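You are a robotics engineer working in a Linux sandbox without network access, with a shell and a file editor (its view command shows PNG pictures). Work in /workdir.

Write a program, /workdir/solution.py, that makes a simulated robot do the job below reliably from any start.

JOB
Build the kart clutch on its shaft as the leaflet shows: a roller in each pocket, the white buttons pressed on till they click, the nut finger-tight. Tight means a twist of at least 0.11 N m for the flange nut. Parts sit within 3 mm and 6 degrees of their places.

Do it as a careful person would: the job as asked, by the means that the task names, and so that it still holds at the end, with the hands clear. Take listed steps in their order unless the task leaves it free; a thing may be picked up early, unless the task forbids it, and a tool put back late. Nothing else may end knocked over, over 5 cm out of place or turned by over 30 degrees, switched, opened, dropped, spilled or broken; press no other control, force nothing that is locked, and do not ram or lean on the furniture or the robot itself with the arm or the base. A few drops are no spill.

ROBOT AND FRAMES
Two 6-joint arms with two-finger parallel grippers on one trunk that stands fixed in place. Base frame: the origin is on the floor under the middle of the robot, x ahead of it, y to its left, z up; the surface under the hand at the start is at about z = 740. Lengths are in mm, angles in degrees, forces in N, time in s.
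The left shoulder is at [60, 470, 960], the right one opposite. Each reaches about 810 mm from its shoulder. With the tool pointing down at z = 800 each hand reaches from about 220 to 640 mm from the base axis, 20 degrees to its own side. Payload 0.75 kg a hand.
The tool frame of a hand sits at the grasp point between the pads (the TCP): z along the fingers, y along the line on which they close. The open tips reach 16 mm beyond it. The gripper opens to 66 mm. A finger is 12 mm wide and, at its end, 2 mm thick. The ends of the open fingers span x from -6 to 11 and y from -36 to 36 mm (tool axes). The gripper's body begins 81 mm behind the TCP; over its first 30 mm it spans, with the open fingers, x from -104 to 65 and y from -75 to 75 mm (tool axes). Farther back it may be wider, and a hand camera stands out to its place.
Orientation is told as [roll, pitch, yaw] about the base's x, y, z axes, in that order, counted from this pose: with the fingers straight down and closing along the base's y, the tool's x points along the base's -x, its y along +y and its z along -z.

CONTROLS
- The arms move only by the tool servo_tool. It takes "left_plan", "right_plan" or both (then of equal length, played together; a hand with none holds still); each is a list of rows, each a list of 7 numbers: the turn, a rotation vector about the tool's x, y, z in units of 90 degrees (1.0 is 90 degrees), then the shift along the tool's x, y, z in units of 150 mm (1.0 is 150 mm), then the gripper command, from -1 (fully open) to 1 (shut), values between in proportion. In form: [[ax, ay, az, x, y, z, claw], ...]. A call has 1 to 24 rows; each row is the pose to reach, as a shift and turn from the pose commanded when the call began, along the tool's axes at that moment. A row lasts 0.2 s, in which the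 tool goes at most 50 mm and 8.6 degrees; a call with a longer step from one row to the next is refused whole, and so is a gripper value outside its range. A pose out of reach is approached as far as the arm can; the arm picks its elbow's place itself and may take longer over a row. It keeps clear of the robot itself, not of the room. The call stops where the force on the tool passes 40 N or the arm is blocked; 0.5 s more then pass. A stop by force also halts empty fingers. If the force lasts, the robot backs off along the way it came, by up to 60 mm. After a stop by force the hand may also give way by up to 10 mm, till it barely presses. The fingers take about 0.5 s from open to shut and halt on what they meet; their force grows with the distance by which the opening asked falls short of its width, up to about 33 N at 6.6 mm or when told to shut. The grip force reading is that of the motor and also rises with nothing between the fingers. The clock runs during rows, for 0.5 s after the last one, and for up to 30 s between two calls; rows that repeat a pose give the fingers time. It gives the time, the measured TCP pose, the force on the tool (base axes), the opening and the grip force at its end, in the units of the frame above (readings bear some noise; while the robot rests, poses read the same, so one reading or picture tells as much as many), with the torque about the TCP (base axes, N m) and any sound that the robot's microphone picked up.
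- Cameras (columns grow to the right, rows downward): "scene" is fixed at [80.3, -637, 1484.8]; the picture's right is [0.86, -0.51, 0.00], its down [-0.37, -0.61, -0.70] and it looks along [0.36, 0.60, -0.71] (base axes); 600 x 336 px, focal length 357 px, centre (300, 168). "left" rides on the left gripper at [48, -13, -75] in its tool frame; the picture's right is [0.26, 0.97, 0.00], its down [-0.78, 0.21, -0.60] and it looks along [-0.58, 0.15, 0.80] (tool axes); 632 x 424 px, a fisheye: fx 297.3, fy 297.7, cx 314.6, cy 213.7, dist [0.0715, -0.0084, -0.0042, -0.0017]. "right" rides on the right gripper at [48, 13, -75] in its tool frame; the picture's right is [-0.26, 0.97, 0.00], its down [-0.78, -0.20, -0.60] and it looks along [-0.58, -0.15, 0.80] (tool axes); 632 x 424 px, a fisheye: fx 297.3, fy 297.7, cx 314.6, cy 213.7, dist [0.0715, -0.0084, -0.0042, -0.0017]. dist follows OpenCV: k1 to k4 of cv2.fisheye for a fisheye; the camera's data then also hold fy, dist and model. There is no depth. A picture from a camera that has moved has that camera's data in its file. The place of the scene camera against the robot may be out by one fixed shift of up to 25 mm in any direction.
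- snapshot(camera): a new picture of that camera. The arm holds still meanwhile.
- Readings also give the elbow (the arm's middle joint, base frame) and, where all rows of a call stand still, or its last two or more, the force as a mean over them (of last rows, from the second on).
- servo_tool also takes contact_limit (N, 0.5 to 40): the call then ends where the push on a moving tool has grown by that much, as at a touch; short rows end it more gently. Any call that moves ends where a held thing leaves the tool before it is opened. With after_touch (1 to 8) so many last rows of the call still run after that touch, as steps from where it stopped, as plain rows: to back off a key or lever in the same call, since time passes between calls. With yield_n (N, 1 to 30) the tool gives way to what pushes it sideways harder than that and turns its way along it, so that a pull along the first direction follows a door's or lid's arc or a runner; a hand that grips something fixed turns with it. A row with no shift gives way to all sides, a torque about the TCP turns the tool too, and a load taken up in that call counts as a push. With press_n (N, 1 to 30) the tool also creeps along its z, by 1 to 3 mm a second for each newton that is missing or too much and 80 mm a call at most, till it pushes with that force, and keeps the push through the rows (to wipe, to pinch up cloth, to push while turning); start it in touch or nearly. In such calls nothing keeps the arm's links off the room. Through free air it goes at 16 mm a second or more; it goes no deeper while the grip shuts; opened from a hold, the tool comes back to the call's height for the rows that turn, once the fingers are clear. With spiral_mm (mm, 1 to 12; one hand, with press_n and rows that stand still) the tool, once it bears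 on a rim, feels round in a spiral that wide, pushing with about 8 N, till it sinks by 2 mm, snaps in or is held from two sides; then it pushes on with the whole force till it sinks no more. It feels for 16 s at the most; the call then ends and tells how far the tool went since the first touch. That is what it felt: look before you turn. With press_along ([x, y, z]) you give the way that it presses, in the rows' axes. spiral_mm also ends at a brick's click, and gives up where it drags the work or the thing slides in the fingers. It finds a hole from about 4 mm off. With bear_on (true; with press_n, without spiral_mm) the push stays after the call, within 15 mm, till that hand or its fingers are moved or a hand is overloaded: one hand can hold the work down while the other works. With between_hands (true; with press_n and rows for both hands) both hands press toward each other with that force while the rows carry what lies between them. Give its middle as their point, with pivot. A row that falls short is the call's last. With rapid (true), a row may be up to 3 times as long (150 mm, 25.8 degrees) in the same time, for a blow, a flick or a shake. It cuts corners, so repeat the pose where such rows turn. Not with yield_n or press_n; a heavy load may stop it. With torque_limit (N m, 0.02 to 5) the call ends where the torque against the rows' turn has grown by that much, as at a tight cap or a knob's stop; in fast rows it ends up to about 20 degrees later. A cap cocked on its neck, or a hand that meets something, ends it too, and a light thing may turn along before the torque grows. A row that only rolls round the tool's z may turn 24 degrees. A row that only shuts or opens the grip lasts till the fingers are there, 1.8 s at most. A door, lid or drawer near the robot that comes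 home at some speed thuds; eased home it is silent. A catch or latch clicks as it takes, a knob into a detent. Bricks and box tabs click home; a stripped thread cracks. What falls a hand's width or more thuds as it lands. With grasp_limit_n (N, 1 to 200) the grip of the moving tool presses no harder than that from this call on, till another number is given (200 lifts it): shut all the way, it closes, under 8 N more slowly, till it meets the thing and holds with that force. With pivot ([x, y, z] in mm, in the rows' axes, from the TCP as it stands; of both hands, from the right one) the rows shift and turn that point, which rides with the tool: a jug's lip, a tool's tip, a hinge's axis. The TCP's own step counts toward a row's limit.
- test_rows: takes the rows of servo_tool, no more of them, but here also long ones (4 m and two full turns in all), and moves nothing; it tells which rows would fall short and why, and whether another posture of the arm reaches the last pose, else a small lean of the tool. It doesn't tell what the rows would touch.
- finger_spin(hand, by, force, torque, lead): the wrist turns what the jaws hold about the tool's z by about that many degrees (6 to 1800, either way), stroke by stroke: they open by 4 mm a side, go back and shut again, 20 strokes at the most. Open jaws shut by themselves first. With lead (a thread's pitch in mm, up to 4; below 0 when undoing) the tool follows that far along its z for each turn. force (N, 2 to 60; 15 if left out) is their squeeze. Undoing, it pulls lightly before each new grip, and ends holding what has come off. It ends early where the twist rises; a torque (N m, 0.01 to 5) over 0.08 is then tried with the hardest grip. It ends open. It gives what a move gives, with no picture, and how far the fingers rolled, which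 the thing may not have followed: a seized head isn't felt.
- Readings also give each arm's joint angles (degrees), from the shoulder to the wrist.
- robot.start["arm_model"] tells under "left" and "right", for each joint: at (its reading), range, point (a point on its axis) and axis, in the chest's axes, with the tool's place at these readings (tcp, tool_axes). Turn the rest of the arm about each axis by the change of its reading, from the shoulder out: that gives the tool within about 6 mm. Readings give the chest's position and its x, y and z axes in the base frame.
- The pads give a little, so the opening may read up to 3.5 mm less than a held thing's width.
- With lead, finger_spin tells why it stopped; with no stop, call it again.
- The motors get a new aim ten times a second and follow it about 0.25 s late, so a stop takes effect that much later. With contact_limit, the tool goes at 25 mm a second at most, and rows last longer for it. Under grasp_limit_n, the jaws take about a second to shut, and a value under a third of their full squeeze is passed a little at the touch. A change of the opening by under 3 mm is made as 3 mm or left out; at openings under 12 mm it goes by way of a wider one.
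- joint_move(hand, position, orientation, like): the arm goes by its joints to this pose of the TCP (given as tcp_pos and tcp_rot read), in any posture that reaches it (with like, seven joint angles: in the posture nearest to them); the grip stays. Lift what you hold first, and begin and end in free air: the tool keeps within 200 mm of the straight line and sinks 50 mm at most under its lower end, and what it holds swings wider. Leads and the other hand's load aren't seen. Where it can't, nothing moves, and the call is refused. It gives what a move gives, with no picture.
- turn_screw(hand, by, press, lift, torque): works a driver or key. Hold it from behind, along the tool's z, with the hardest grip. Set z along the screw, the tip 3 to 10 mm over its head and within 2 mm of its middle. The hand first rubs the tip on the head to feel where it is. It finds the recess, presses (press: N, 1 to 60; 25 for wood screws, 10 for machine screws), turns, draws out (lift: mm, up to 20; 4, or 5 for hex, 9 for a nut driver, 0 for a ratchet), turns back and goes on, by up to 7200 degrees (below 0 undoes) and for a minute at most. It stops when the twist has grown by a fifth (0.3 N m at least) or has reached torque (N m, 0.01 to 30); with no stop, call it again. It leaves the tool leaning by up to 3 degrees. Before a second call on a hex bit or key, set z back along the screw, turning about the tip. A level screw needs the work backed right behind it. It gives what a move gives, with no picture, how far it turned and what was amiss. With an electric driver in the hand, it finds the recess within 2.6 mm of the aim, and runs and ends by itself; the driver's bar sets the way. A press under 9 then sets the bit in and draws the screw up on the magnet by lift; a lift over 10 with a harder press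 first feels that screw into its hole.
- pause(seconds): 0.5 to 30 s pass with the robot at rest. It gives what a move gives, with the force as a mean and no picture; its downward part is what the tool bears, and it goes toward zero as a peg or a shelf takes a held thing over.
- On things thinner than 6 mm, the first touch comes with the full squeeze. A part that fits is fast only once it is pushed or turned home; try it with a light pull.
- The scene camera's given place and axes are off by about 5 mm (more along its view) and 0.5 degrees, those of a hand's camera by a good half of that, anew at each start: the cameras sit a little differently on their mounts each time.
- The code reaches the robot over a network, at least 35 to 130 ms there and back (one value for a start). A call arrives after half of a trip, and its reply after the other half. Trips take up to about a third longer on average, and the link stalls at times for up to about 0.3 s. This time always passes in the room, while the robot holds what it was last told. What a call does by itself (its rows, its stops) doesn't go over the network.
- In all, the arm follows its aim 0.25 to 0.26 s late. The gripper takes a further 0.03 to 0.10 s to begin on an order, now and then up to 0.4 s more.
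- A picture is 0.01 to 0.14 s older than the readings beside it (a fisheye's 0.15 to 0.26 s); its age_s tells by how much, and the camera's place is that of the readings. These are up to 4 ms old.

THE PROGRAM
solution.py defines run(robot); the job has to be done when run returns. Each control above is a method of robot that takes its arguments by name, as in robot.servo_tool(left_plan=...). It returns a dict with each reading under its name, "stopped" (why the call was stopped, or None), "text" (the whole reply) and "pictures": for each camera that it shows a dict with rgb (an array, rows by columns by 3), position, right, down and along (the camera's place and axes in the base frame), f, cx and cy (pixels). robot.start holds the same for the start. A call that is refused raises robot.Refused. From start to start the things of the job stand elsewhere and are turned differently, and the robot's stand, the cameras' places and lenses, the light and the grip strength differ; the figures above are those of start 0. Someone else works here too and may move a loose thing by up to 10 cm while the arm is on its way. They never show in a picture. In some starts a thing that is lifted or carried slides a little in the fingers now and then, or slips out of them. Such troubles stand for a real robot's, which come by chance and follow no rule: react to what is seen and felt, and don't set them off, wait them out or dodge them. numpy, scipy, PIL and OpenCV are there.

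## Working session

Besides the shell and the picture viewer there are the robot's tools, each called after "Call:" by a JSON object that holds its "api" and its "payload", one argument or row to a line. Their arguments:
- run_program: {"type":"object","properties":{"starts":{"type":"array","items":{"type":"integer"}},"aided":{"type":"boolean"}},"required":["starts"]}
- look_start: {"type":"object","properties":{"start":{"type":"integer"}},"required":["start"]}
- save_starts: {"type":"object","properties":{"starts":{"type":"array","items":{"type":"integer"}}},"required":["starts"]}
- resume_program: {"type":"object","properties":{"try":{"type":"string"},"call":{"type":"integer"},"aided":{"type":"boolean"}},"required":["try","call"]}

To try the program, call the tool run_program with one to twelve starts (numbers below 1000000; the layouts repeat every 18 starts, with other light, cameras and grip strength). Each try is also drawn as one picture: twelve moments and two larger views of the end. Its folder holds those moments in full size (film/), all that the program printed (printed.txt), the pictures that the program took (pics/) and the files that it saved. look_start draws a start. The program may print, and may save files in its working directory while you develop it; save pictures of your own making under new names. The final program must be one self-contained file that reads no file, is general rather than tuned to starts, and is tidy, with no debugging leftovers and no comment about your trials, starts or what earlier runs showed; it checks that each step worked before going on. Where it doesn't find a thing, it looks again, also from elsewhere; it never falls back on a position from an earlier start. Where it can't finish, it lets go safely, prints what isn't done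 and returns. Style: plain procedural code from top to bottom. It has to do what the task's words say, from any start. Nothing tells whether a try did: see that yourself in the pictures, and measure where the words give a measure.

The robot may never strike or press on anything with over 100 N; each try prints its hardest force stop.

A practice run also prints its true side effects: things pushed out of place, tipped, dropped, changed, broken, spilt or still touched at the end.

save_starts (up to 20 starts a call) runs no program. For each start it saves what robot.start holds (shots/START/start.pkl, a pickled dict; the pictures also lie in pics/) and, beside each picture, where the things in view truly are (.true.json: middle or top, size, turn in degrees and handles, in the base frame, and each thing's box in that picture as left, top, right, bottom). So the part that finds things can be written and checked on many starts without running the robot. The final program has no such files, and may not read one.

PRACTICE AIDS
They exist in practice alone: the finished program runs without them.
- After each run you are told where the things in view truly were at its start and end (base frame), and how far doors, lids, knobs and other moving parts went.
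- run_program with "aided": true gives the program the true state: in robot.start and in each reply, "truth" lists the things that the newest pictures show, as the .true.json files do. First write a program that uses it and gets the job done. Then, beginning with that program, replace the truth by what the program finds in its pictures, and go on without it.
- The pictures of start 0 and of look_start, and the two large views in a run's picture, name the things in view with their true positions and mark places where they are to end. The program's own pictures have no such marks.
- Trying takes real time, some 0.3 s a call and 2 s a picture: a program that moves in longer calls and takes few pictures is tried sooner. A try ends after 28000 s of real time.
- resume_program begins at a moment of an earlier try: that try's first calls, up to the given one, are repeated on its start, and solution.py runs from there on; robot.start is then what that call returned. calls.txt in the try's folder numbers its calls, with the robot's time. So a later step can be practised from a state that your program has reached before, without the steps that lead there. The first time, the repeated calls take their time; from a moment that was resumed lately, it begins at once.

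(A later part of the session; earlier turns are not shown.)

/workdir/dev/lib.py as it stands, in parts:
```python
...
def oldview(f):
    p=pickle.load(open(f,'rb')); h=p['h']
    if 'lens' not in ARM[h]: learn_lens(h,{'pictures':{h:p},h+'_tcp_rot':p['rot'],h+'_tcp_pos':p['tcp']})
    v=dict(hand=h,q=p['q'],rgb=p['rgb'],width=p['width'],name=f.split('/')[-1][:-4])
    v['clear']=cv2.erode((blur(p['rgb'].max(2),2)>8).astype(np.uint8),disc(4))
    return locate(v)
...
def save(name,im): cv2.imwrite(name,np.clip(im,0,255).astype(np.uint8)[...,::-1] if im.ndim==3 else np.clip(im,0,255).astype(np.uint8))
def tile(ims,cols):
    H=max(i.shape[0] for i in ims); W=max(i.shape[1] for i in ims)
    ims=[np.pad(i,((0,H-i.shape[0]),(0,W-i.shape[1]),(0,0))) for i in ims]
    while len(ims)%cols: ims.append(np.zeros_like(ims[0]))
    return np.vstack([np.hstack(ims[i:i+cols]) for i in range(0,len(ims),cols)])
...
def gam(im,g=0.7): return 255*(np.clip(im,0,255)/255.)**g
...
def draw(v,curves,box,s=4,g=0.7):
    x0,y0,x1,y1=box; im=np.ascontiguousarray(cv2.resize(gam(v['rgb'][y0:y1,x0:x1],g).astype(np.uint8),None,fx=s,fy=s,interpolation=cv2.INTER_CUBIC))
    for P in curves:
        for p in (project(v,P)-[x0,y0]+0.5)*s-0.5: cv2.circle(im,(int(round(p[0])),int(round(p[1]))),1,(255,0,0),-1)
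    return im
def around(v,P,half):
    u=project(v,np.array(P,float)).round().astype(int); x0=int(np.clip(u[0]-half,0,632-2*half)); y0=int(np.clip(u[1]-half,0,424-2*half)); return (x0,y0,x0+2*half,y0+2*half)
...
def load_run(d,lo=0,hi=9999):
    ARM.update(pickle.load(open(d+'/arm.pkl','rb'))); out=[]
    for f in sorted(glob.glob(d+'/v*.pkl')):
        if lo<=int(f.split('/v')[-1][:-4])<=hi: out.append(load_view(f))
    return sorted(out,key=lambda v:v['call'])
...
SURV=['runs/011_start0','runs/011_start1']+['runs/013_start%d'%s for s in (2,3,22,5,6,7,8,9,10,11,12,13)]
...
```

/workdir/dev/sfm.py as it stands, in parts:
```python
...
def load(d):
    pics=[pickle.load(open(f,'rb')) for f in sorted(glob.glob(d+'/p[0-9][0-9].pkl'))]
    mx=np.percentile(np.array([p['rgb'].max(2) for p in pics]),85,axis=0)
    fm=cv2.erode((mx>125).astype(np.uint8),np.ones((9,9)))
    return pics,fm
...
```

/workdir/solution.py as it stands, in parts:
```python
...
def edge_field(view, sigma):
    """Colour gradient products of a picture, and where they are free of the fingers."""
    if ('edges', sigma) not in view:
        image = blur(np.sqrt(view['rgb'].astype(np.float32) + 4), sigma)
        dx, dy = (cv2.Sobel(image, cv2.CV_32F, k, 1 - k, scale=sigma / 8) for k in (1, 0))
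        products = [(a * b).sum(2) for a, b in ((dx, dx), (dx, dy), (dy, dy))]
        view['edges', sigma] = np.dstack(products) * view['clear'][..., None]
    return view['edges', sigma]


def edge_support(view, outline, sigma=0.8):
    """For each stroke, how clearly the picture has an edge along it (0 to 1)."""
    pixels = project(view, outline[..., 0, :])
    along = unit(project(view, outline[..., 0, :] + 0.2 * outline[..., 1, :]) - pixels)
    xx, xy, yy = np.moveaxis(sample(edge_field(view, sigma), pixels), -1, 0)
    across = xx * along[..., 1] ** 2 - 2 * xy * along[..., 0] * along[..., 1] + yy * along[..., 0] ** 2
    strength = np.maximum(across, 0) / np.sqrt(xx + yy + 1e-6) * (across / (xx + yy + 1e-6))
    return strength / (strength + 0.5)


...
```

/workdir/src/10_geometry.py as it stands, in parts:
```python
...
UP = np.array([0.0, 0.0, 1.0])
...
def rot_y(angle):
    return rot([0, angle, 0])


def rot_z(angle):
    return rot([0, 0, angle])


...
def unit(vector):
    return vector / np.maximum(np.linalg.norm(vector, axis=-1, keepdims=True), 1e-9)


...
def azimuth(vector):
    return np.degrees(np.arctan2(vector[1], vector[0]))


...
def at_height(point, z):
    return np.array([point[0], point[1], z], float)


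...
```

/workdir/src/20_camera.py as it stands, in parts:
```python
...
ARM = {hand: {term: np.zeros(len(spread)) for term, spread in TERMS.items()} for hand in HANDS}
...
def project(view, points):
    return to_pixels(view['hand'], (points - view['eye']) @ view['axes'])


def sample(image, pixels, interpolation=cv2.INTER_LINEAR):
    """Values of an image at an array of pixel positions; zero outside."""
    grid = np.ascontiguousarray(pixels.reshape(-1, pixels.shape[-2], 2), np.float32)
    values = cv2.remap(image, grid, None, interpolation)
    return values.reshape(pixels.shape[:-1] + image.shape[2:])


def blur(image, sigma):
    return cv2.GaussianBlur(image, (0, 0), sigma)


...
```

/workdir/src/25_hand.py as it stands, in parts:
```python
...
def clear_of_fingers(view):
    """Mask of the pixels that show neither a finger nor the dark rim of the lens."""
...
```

View /tmp/a.png

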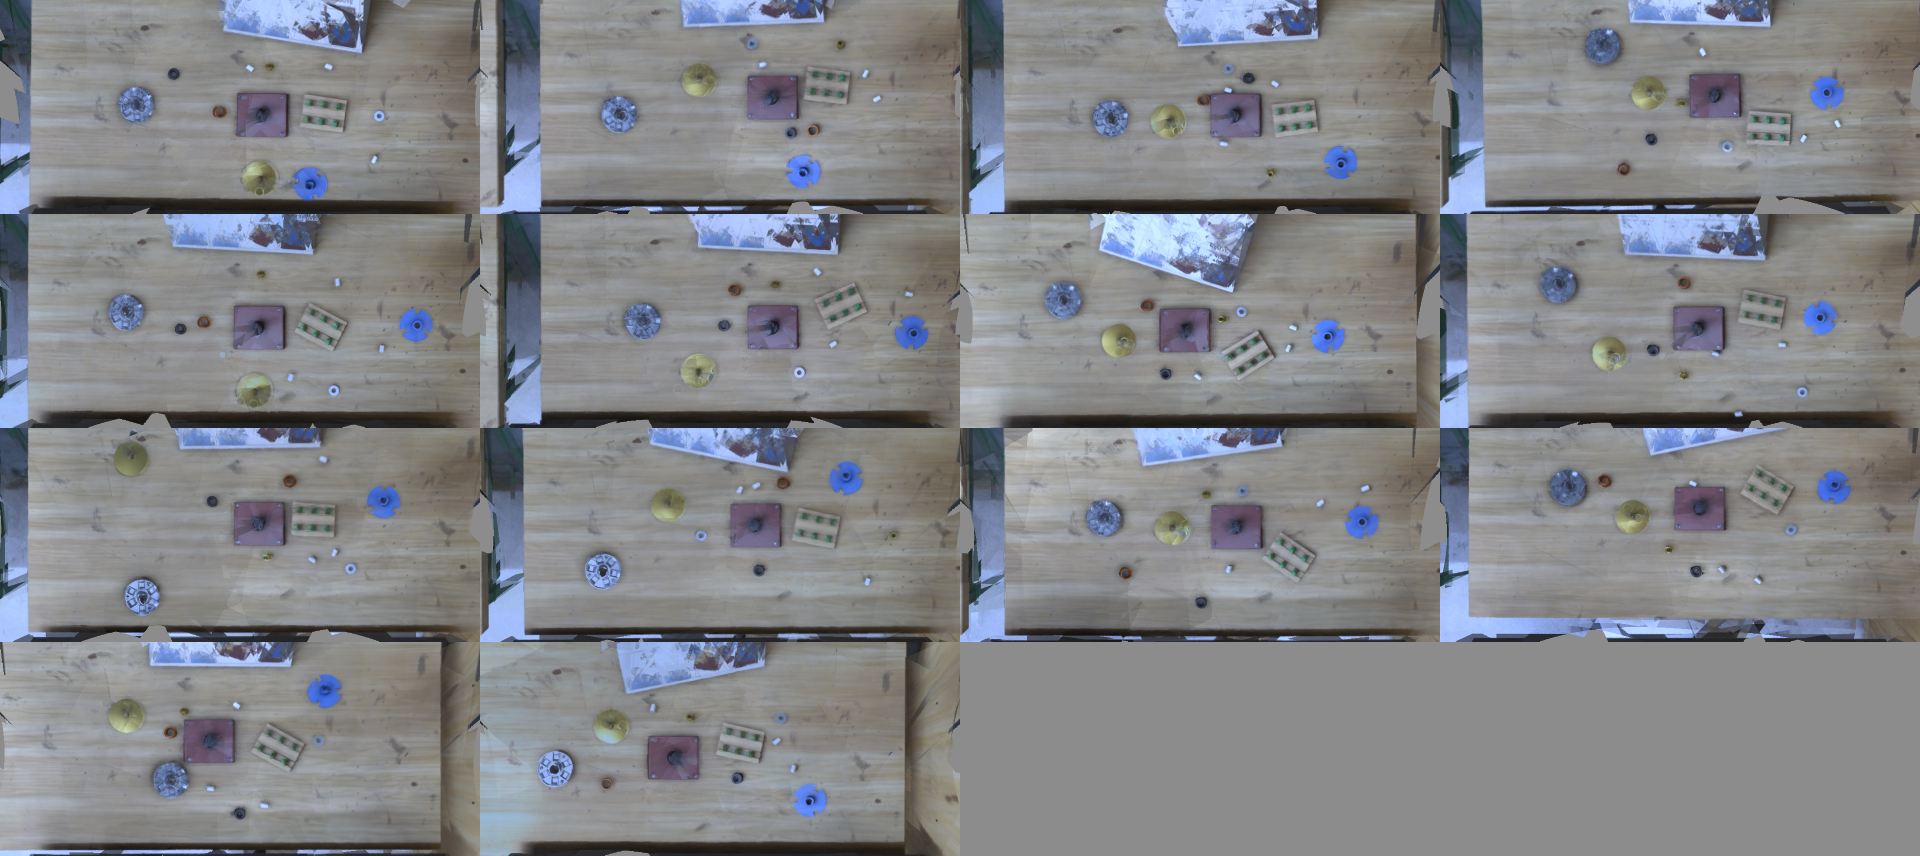

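View /tmp/b.png

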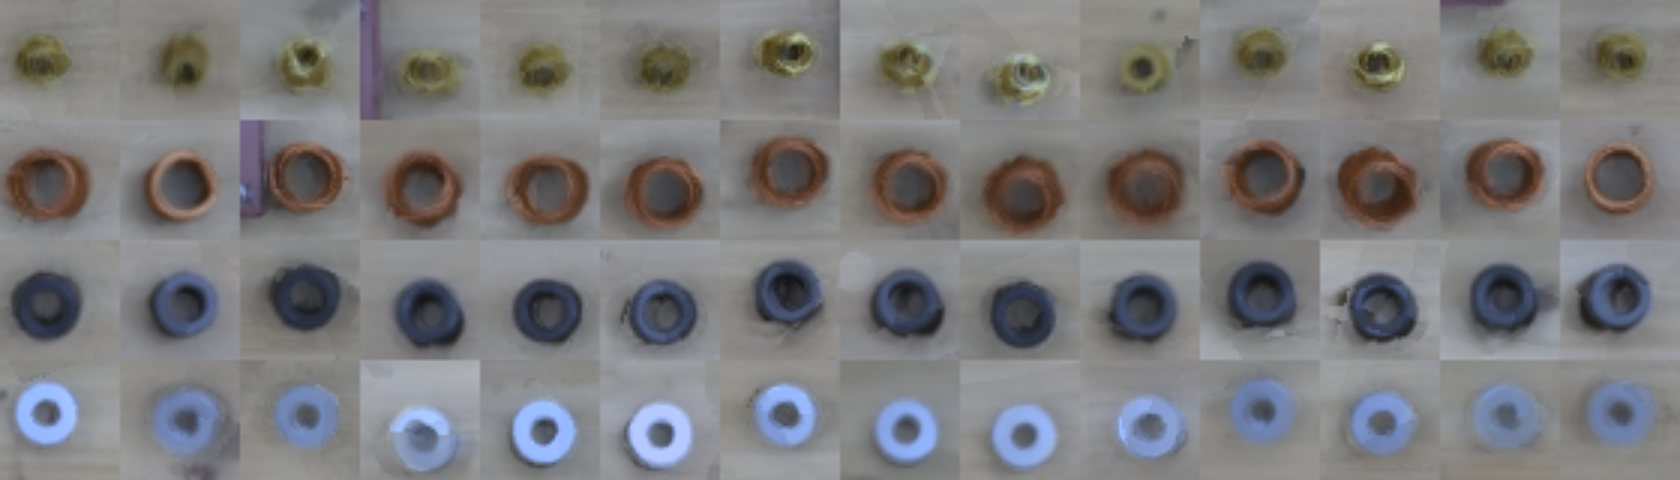

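```bash
cd /workdir && cat > src/40_edges.py <<'E'
# ---------------------------------------------------------------- shapes of the parts
# An outline is an array of short 3D strokes: [..., n, (point, direction), xyz].

def circle(radius, z, centre=(0, 0)):
    angles = np.linspace(0, 2 * np.pi, int(12 + 1.5 * radius), endpoint=False)
    out = np.c_[np.cos(angles), np.sin(angles), 0 * angles]
    return np.stack([radius * out + [centre[0], centre[1], z], np.cross(UP, out)], 1)


def segment(a, b):
    a, b = np.array(a, float), np.array(b, float)
    count = int(np.clip(np.linalg.norm(b - a) / 2, 2, 14))
    points = a + np.outer((np.arange(count) + 0.5) / count, b - a)
    return np.stack([points, np.tile(unit(b - a), (count, 1))], 1)


def repeated(strokes, angles):
    return np.vstack([np.vstack(strokes) @ rot_z(angle).T for angle in angles])


POST_RADIUS, POCKET_RADIUS, POCKET_FLOOR = 41.6, 34.0, 14.0
POSTS, POCKETS = (30, 150, 270), range(0, 360, 60)

# A part's own z is its axis. Cones are (radius, z, radius, z) of an outer face; rims are
# (radius, z, side it is seen from); marks are further strokes on the upper side.
SHAPES = {
    'shaft': {'cones': [(8.5, 60, 8.5, 110), (6, 114, 6, 126)], 'rims': [(5.3, 127, 1)]},
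    'collar': {'cones': [(8.5, 31, 8.5, 60), (21, 17, 21, 30)], 'rims': [(21, 30, 1)]},
    'spacer': {'cones': [(16, 0, 16, 10)], 'rims': [(16, 9.5, 1), (9.3, 10, 1), (16, 0.5, -1), (9.3, 0, -1)]},
    'fixed sheave': {'cones': [(52, 0, 52, 2), (12, 20, 12, 58)], 'rims': [(52, 2, 1), (11.7, 58, 1), (9, 58, 1)]},
    'idler': {'cones': [(17, 0, 17, 14)], 'rims': [(17, 13.5, 1), (12.9, 14, 1), (17, 0.5, -1), (12.9, 0, -1)]},
    'sliding sheave': {
        'cones': [], 'rims': [(52, 21.5, 1), (49, 21.5, 1), (16.5, 32, 1), (12.9, 32, 1)],
        'marks': np.vstack([repeated([segment((24, y, 22), (47, y, 22)) for y in (-10.4, -8.65, 8.65, 10.4)], POCKETS),
                            repeated([circle(4.75, 23.5, (POST_RADIUS, 0)), circle(2.4, 33.5, (POST_RADIUS, 0))],
                                     POSTS)])},
    'roller': {'cones': [(9, -6.5, 9, 6.5)], 'rims': [(9, 6.5, 1), (9, -6.5, -1), (5.5, 6.5, 1), (5.5, -6.5, -1)]},
    'button': {'cones': [(6.5, -10.5, 6.5, 8.5), (6.5, 8.5, 4.5, 10.5)],
               'rims': [(4.5, 10.5, 1), (6.5, -10.5, -1), (3.5, -10.5, -1)]},
    'ramp plate': {
        'cones': [], 'rims': [(49.7, 4, 1), (14.7, 16, 1), (9.3, 16, 1)],
        'marks': repeated([segment((34, -7.5, 4), (34, 7.5, 4)), segment((34, 7.5, 4), (49, 7.5, 4)),
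                           segment((34, -7.5, 4), (49, -7.5, 4))], POSTS)},
    'washer': {'cones': [(16, 0, 16, 5)], 'rims': [(16, 5, 1), (6.5, 5, 1), (16, 0, -1), (6.5, 0, -1)]},
    'nut': {'cones': [(12.5, 0, 12.5, 2)], 'rims': [(12.5, 2, 1), (6, 14, 1), (12.5, 0, -1), (6, 0, -1)],
            'marks': repeated([segment((9, -5.2, 14), (9, 5.2, 14))], POCKETS)}}


def outline_of(kind, eye):
    """The strokes of a part that show from an eye given in the part's own axes."""
    shape, level = SHAPES[kind], unit(at_height(eye, 0))
    strokes = [circle(radius, z) for radius, z, side in shape['rims'] if (eye[2] - z) * side > 0]
    if 'marks' in shape and eye[2] > 20:
        strokes.append(shape['marks'])
    for low_radius, low, high_radius, high in shape['cones']:
        aside = np.degrees(np.arccos(min(low_radius / np.hypot(eye[0], eye[1]), 1)))
        for side in (-1, 1):
            out = rot_z(side * aside) @ level
            strokes.append(segment(low_radius * out + low * UP, high_radius * out + high * UP))
        for radius, z, far in ((low_radius, low, eye[2] > low), (high_radius, high, eye[2] < high)):
            ring = circle(radius, z)
            if far:
                strokes.append(ring[ring[:, 0] @ level > radius * np.cos(np.radians(aside))])
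    return np.vstack(strokes)


# ---------------------------------------------------------------- fitting outlines to pictures

def edge_field(view, sigma):
    """Colour gradient products of a picture, and where they are free of the fingers."""
    if ('edges', sigma) not in view:
        image = blur(np.sqrt(view['rgb'].astype(np.float32) + 4), sigma)
        dx, dy = (cv2.Sobel(image, cv2.CV_32F, k, 1 - k, scale=sigma / 8) for k in (1, 0))
        products = [(a * b).sum(2) for a, b in ((dx, dx), (dx, dy), (dy, dy))]
        view['edges', sigma] = np.dstack(products) * view['clear'][..., None]
    return view['edges', sigma]


def edge_support(view, strokes, sigma):
    """For each stroke, how clearly the picture has an edge along it (0 to 1)."""
    pixels = project(view, strokes[..., 0, :])
    along = unit(project(view, strokes[..., 0, :] + 0.2 * strokes[..., 1, :]) - pixels)
    xx, xy, yy = np.moveaxis(sample(edge_field(view, sigma), pixels), -1, 0)
    across = xx * along[..., 1] ** 2 - 2 * xy * along[..., 0] * along[..., 1] + yy * along[..., 0] ** 2
    strength = np.maximum(across, 0) / np.sqrt(xx + yy + 1e-6) * (across / (xx + yy + 1e-6))
    return strength / (strength + 0.5)


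def posed(outline, positions, turns):
    """An outline at several poses."""
    strokes = np.einsum('nij,skj->nski', turns, outline, optimize=True)
    strokes[:, :, 0] += positions[:, None]
    return strokes


def fit_pose(views, kind, position, turn, shifts, twists=(), stiffness=0.0):
    """Search the pose at which a part's outline lies best on the pictures' edges.

    `shifts` and `twists` are the vectors (mm, degrees) by which it may be off.
    Gives the position, the turn and the mean support of the visible strokes.
    """
    moves = np.array([np.r_[v, 0, 0, 0] for v in shifts] + [np.r_[0, 0, 0, v] for v in twists]).reshape(-1, 6)
    sights = []
    for view in views:
        outline = outline_of(kind, (view['eye'] - position) @ turn)
        shown = sample(view['clear'], project(view, outline[:, 0] @ turn.T + position)[None], cv2.INTER_NEAREST)[0]
        sights.append((view, outline, shown.sum()))

    def poses(amounts):
        steps = amounts @ moves
        return position + steps[:, :3], Rotation.from_rotvec(steps[:, 3:], degrees=True).as_matrix() @ turn

    def support(amounts, sigma):
        total = sum(edge_support(view, posed(outline, *poses(amounts)), sigma).sum(1) for view, outline, _ in sights)
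        return total / max(sum(shown for _, _, shown in sights), 20)

    chance = np.random.default_rng(0)
    amounts = chance.uniform(-1, 1, (150 * len(moves), len(moves)))
    for sigma in (2.4, 2.4, 1.5, 1.5, 0.9, 0.9, 0.9, 0.9):
        scores = support(amounts, sigma) - stiffness * (amounts ** 2).sum(1)
        best = amounts[np.argsort(-scores)[:4 + 3 * len(moves)]]
        scatter = chance.normal(size=(40 * len(moves), len(best))) @ (best - best[0]) * (1.3 / np.sqrt(len(best)))
        amounts = np.vstack([best, best[0] + scatter + chance.normal(size=scatter.shape) * 0.008 * sigma])
    positions, turns = poses(best[:1])
    return positions[0], turns[0], support(best[:1], 0.9)[0]


E
cat >> dev/lib.py <<'E'
def overlay(v,kind,p,R,half=70,s=4):
    o=outline_of(kind,(v['eye']-p)@R); P=o[:,0]@R.T+p; return draw(v,[P],around(v,P.mean(0),half),s)
def lying(yaw): return rot_z(yaw)@rot_y(90)
E
cat > /tmp/t.py <<'E'
exec(open('/workdir/dev/lib.py').read())
ARM.update(pickle.load(open('dev/cal0.pkl','rb')))
def V(n):
    v=oldview('runs/010_start0/%s.pkl'%n); v['clear']=clear_of_fingers(v); return v
ims=[]; X,Y=np.eye(3)[:2]
for kind,names,p,R,tw in [('spacer',['spacer0','spacer1'],[565,206,740],np.eye(3),0),('idler',['idler0','idler1'],[452,67,740],np.eye(3),0),('washer',['wash0','wash1'],[446,-411,740],np.eye(3),0),
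   ('button',['btn0','btn1','btn2','btn3'],[316,-399,746.5],lying(-26),15),('roller',['roll0','roll1'],[422,-283,757],lying(83),10)]:
    for n in names:
        v=V(n); t=time.time(); a,B,s=fit_pose([v],kind,np.array(p,float),R,[10*X,10*Y],[tw*UP] if tw else []); print(n,a,'%.1f'%azimuth(B[:,2]),'%.2f'%s,'%.2fs'%(time.time()-t)); ims.append(overlay(v,kind,a,B,55,4))
save('/tmp/a.png',tile(ims,4))
E
python3 /tmp/t.py
```

```text
spacer0 [567.24 198.41 740.  ] 0.0 0.63 0.07s
spacer1 [567.02 198.59 740.  ] 0.0 0.63 0.06s
idler0 [451.38  60.51 740.  ] 0.0 0.57 0.07s
idler1 [483.4   95.84 740.  ] 0.0 0.20 0.07s
wash0 [ 510.73 -393.99  740.  ] 0.0 0.32 0.06s
wash1 [ 508.25 -390.9   740.  ] 0.0 0.49 0.06s
btn0 [ 309.57 -404.41  746.5 ] -27.2 0.63 0.07s
btn1 [ 308.42 -403.83  746.5 ] -27.1 0.60 0.07s
btn2 [ 310.16 -406.32  746.5 ] -26.8 0.59 0.07s
btn3 [ 315.26 -390.25  746.5 ] -29.4 0.53 0.06s
roll0 [ 417.35 -289.4   757.  ] 78.6 0.55 0.06s
roll1 [ 429.69 -269.78  757.  ] 84.7 0.67 0.07s
```

View /tmp/a.png

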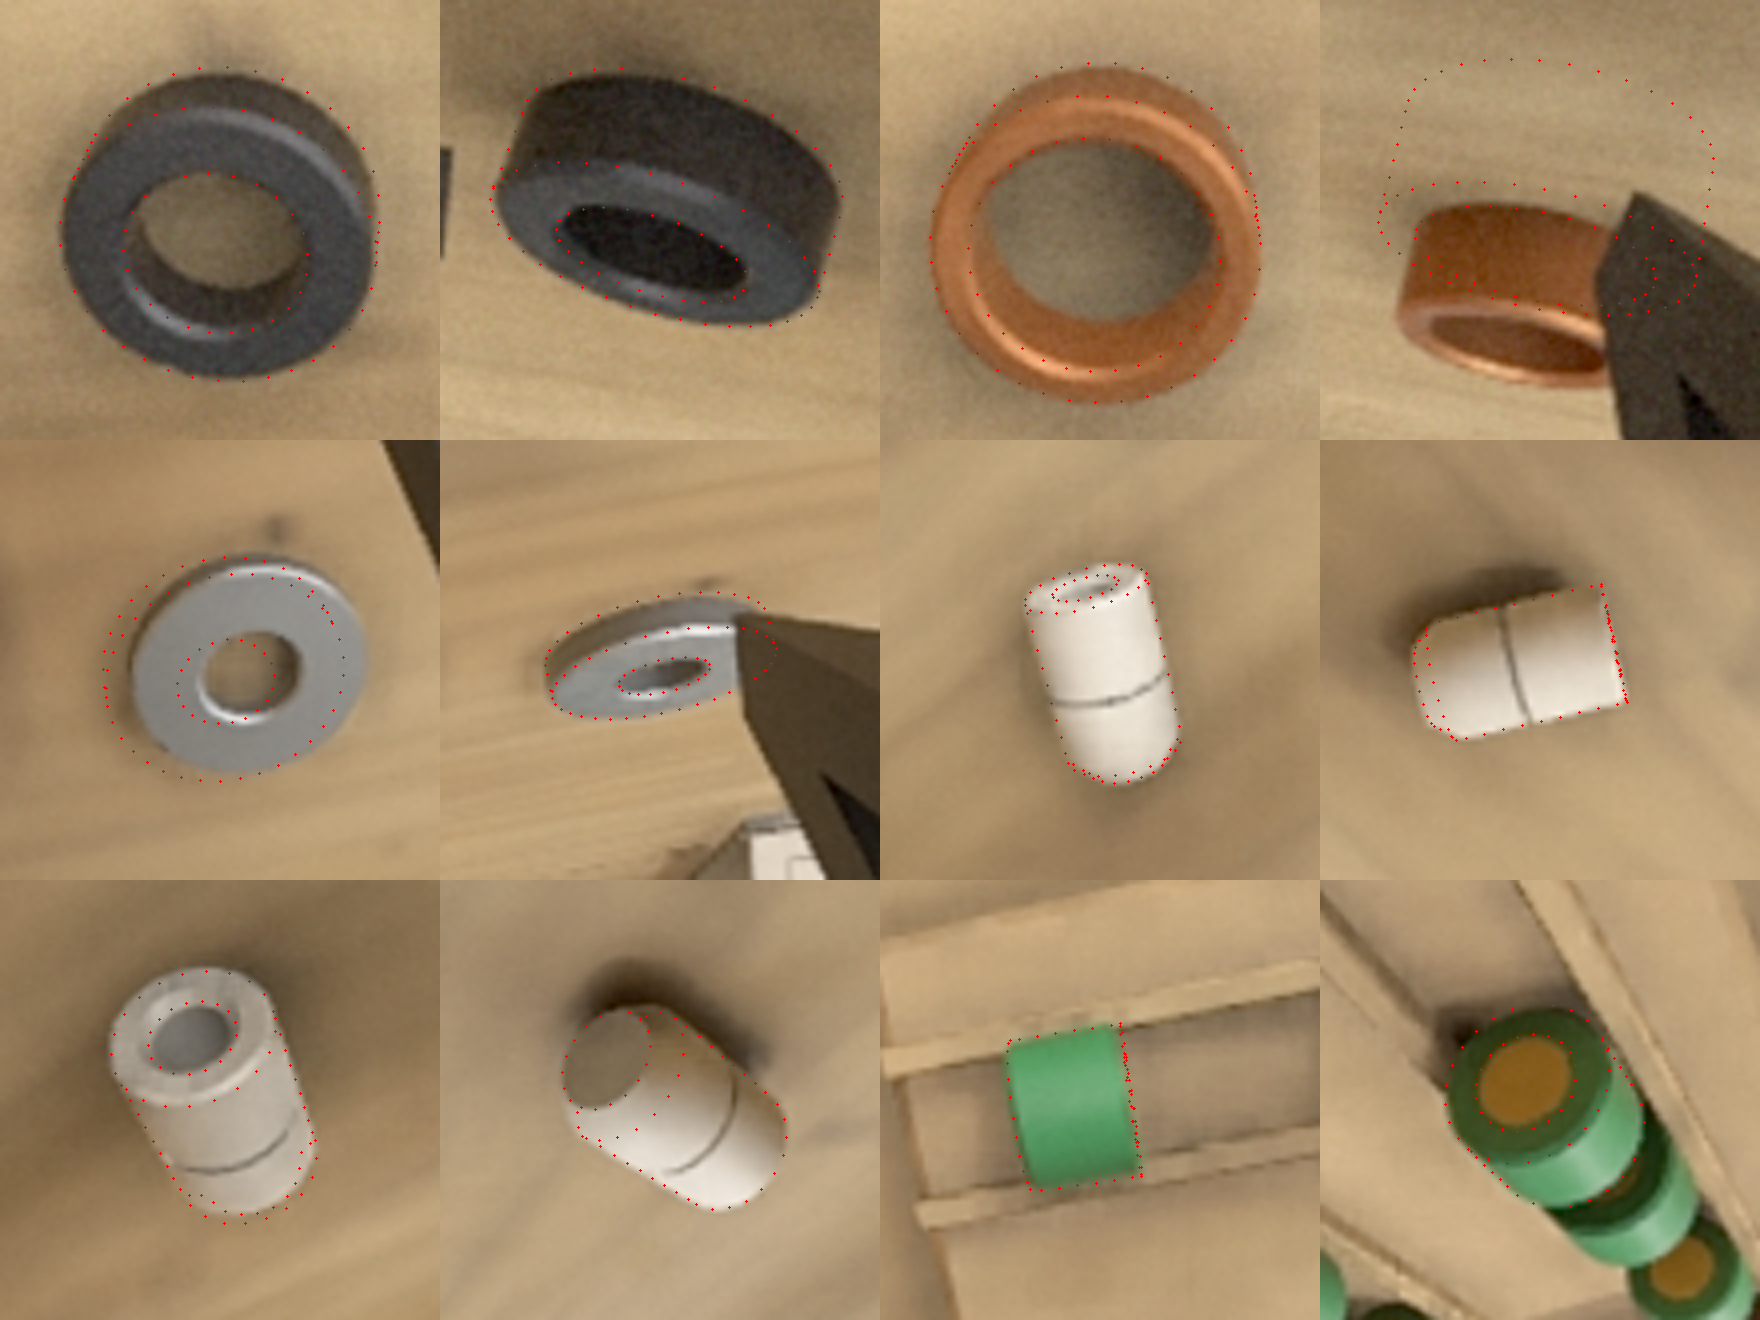

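```bash
cd /workdir && python3 - <<'E'
import re
s=open('src/40_edges.py').read()
s=s.replace("""        amounts = np.vstack([best, best[0] + scatter + chance.normal(size=scatter.shape) * 0.008 * sigma])
""","""        scatter += chance.normal(size=scatter.shape) * 0.008 * sigma
        amounts = np.vstack([best, np.clip(best[0] + scatter, -1, 1)])
""")
s=s.replace("""    'spacer': {'cones': [(16, 0, 16, 10)], 'rims': [(16, 9.5, 1), (9.3, 10, 1), (16, 0.5, -1), (9.3, 0, -1)]},""","""    'spacer': {'cones': [(15.9, 0.8, 15.9, 9.2)], 'rims': [(15.8, 9.4, 1), (9.1, 9.7, 1)]},""")
s=s.replace("""    'idler': {'cones': [(17, 0, 17, 14)], 'rims': [(17, 13.5, 1), (12.9, 14, 1), (17, 0.5, -1), (12.9, 0, -1)]},""","""    'idler': {'cones': [(16.9, 0.8, 16.9, 13.2)], 'rims': [(16.8, 13.4, 1), (12.9, 13.6, 1)]},""")
s=s.replace("""    'washer': {'cones': [(16, 0, 16, 5)], 'rims': [(16, 5, 1), (6.5, 5, 1), (16, 0, -1), (6.5, 0, -1)]},""","""    'washer': {'cones': [(15.9, 0.6, 15.9, 4.4)], 'rims': [(15.8, 4.5, 1), (6.6, 4.7, 1)]},""")
open('src/40_edges.py','w').write(s)
E
cat > /tmp/t.py <<'E'
exec(open('/workdir/dev/lib.py').read())
ARM.update(pickle.load(open('dev/cal0.pkl','rb')))
def V(n):
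    v=oldview('runs/010_start0/%s.pkl'%n); v['clear']=clear_of_fingers(v); return v
ims=[]; X,Y=np.eye(3)[:2]
for kind,names,p,R,tw,half in [('sliding sheave',['slide0','slide2','slide4'],[469,311,740],rot_z(-55),10,125),('fixed sheave',['fixed0'],[250,-62,740],np.eye(3),0,125),('ramp plate',['ramp0'],[232,-206,740],rot_z(169),60,125),
   ('nut',['nut0'],[588,-86,740],rot_z(-24),30,42),('shaft',['shaft0','shaft1'],[443,-67,740],np.eye(3),0,83),('collar',['shaft1'],[443,-67,740],np.eye(3),0,83)]:
    for n in names:
        v=V(n); t=time.time(); a,B,s=fit_pose([v],kind,np.array(p,float),R,[8*X,8*Y],[tw*UP] if tw else []); print(n,a,'%.1f'%azimuth(B[:,0]),'%.2f'%s,'%.2fs'%(time.time()-t)); ims.append(overlay(v,kind,a,B,half,250//half))
save('/tmp/a.png',tile(ims,3))
E
python3 /tmp/t.py
```

```text
slide0 [471.28 311.92 740.  ] -55.9 0.58 0.17s
slide2 [471.54 311.62 740.  ] -56.1 0.66 0.15s
slide4 [465.37 306.29 740.  ] -62.0 0.43 0.15s
fixed0 [251.99 -61.41 740.  ] 0.0 0.57 0.07s
ramp0 [ 232.59 -210.69  740.  ] 168.4 0.56 0.08s
nut0 [590.19 -89.68 740.  ] -51.5 0.00 0.06s
shaft0 [443.56 -65.76 740.  ] 0.0 0.42 0.05s
shaft1 [450.25 -62.11 740.  ] 0.0 0.44 0.05s
shaft1 [440.58 -68.92 740.  ] 0.0 0.44 0.06s
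```

View /tmp/a.png

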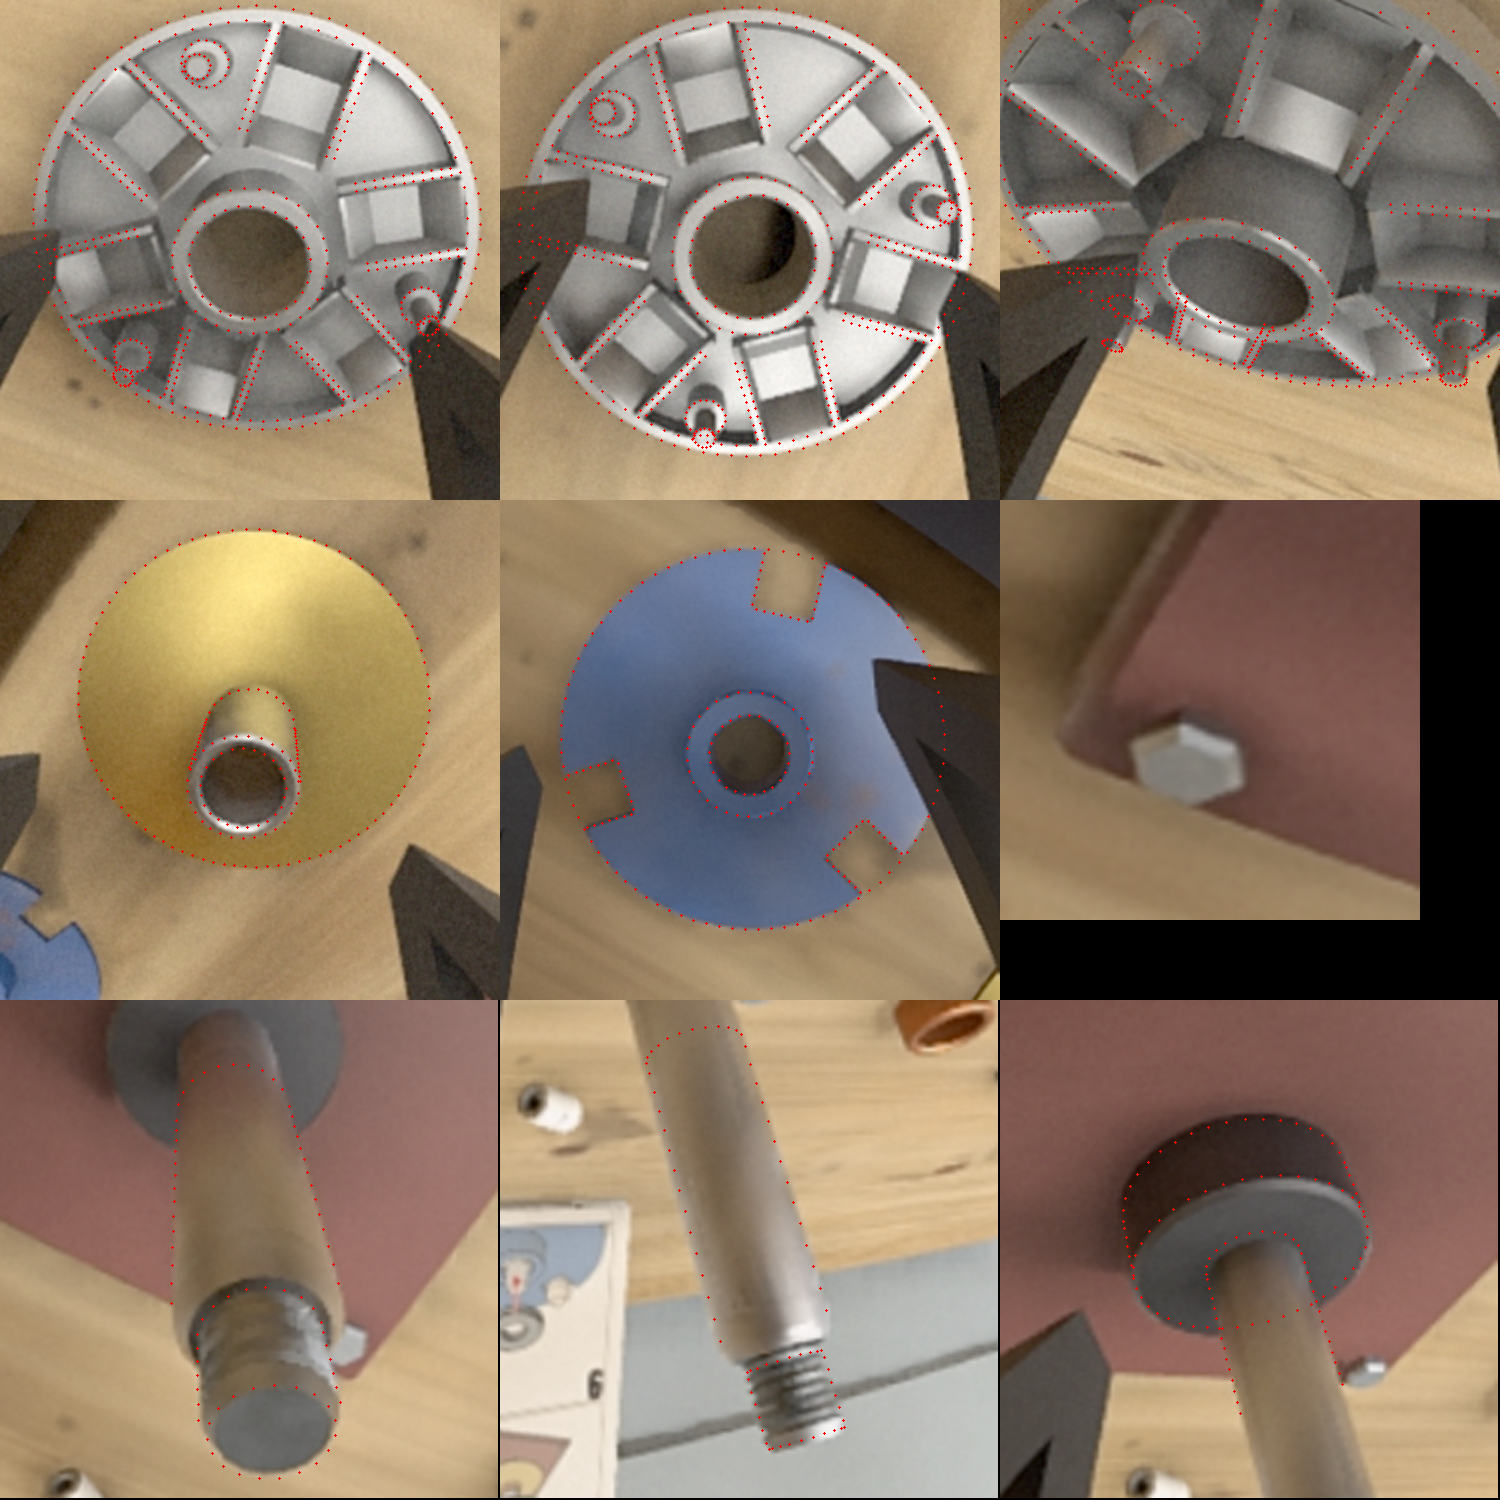

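```bash
cd /workdir && cat > /tmp/t.py <<'E'
exec(open('/workdir/dev/lib.py').read())
V=load_run(SURV[7])[:16]; ims=[]
for v in V:
    out=[]
    y=np.clip(v['eye'][1],-250,250)
    P=np.c_[np.arange(-100,300.),np.full(400,y),np.full(400,740.)]
    px=project(v,P)[None]; c=sample(v['rgb'],px)[0].astype(float); ok=sample(v['clear'],px,cv2.INTER_NEAREST)[0]
    if ok[200:320].all():
        b=np.log(c[:,0]+5)-np.log(c[:,2]+5); i=np.flatnonzero((b>0.35)&(ok>0))
        j=i[np.argmax(np.convolve(np.isin(np.arange(400),i),np.ones(12))[11:][i]==12)]
        print(v['call'],v['eye'].round(),'edge hits table plane at x',P[j,0],' x at z=780,800,830:',[round(P[j,0]+(v['eye'][0]-P[j,0])*(z-740)/(v['eye'][2]-740)) for z in (780,800,830)])
save('/tmp/a.png',tile([gam(V[k]['rgb']) for k in (2,5,10,13,14,15)],3))
E
python3 /tmp/t.py; python3 - <<'E'
import pickle,glob
for f in sorted(glob.glob('/workdir/runs/01[13]*/map.pkl')):
    M,T=pickle.load(open(f,'rb'))
    for t in T:
        if t['name'] in('leaflet',): print(t)
E
```

```text
{'name': 'leaflet', 'centre': [806.0, -25.0, 873.0], 'size': [420.0, 193.0, 265.0], 'yaw': -82.0, 'tilt': 0, 'foot_top_z': [740.0, 1005.0]}
{'name': 'leaflet', 'centre': [774.0, -16.0, 873.0], 'size': [420.0, 193.0, 265.0], 'yaw': -93.0, 'tilt': 0, 'foot_top_z': [740.0, 1005.0]}
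{'name': 'leaflet', 'centre': [772.0, -151.0, 873.0], 'size': [420.0, 193.0, 265.0], 'yaw': -93.0, 'tilt': 0, 'foot_top_z': [740.0, 1005.0]}
{'name': 'leaflet', 'centre': [820.0, -31.0, 873.0], 'size': [420.0, 193.0, 265.0], 'yaw': -89.0, 'tilt': 0, 'foot_top_z': [740.0, 1005.0]}
```

View /tmp/a.png

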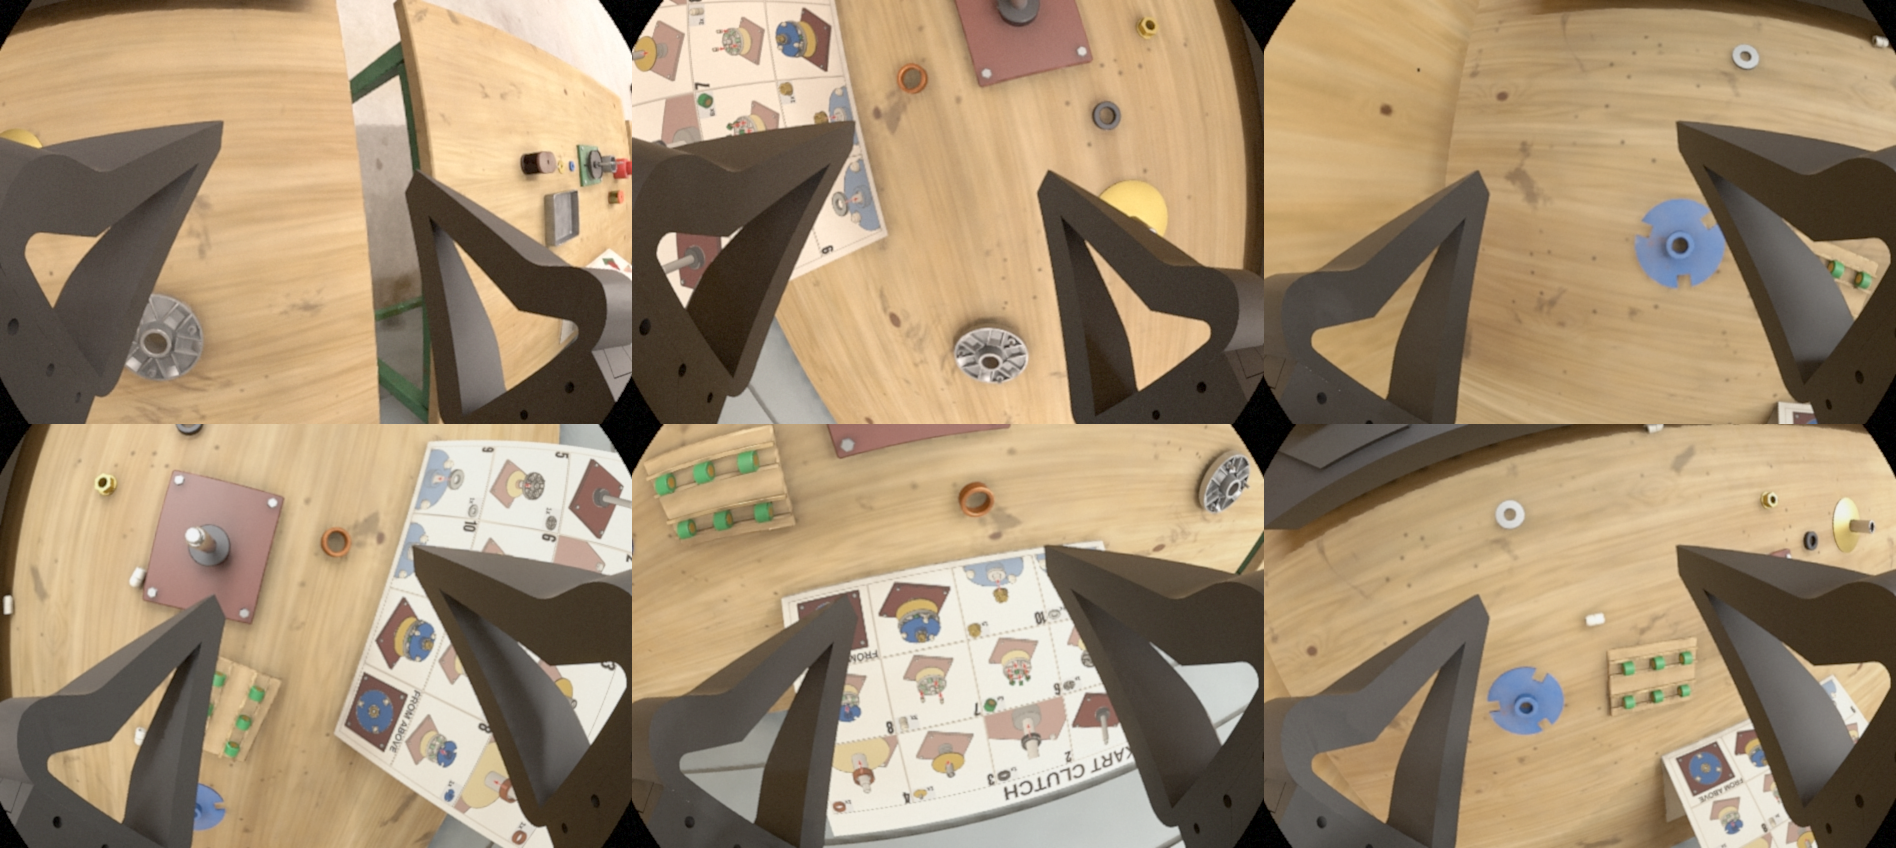

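```bash
cd /workdir && cat > /tmp/t.py <<'E'
exec(open('/workdir/dev/lib.py').read())
ARM.update(pickle.load(open('dev/cal0.pkl','rb')))
ims=[]
VV=[oldview('runs/010_start0/%s.pkl'%n) for n in ('fixed0','fixed1','ramp0','ramp1','s_right7','s_right1','s_left5')]
for v in VV:
    y=np.clip(v['eye'][1],-350,350)
    X,Y=np.meshgrid(np.arange(-150,300.),y+np.arange(-110,110.),indexing='ij')
    im=np.ascontiguousarray(gam(sample(v['rgb'],project(v,np.dstack([X,Y,740+0*X]))),0.45).astype(np.uint8))
    for x in range(-150,300,25): cv2.line(im,(0,x+150),(10,x+150),(255,0,0)); cv2.putText(im,str(x),(12,x+154),0,0.35,(255,0,0))
    ims.append(im); print(v['name'],v['eye'].round())
save('/tmp/a.png',tile(ims,7))
E
python3 /tmp/t.py
```

```text
fixed0 [224. -20. 914.]
fixed1 [228. 112. 964.]
ramp0 [ 214. -219.  894.]
ramp1 [ 204. -223.  889.]
s_right7 [ 284. -377. 1091.]
s_right1 [ 523. -547. 1077.]
s_left5 [ 493.   74. 1087.]
```

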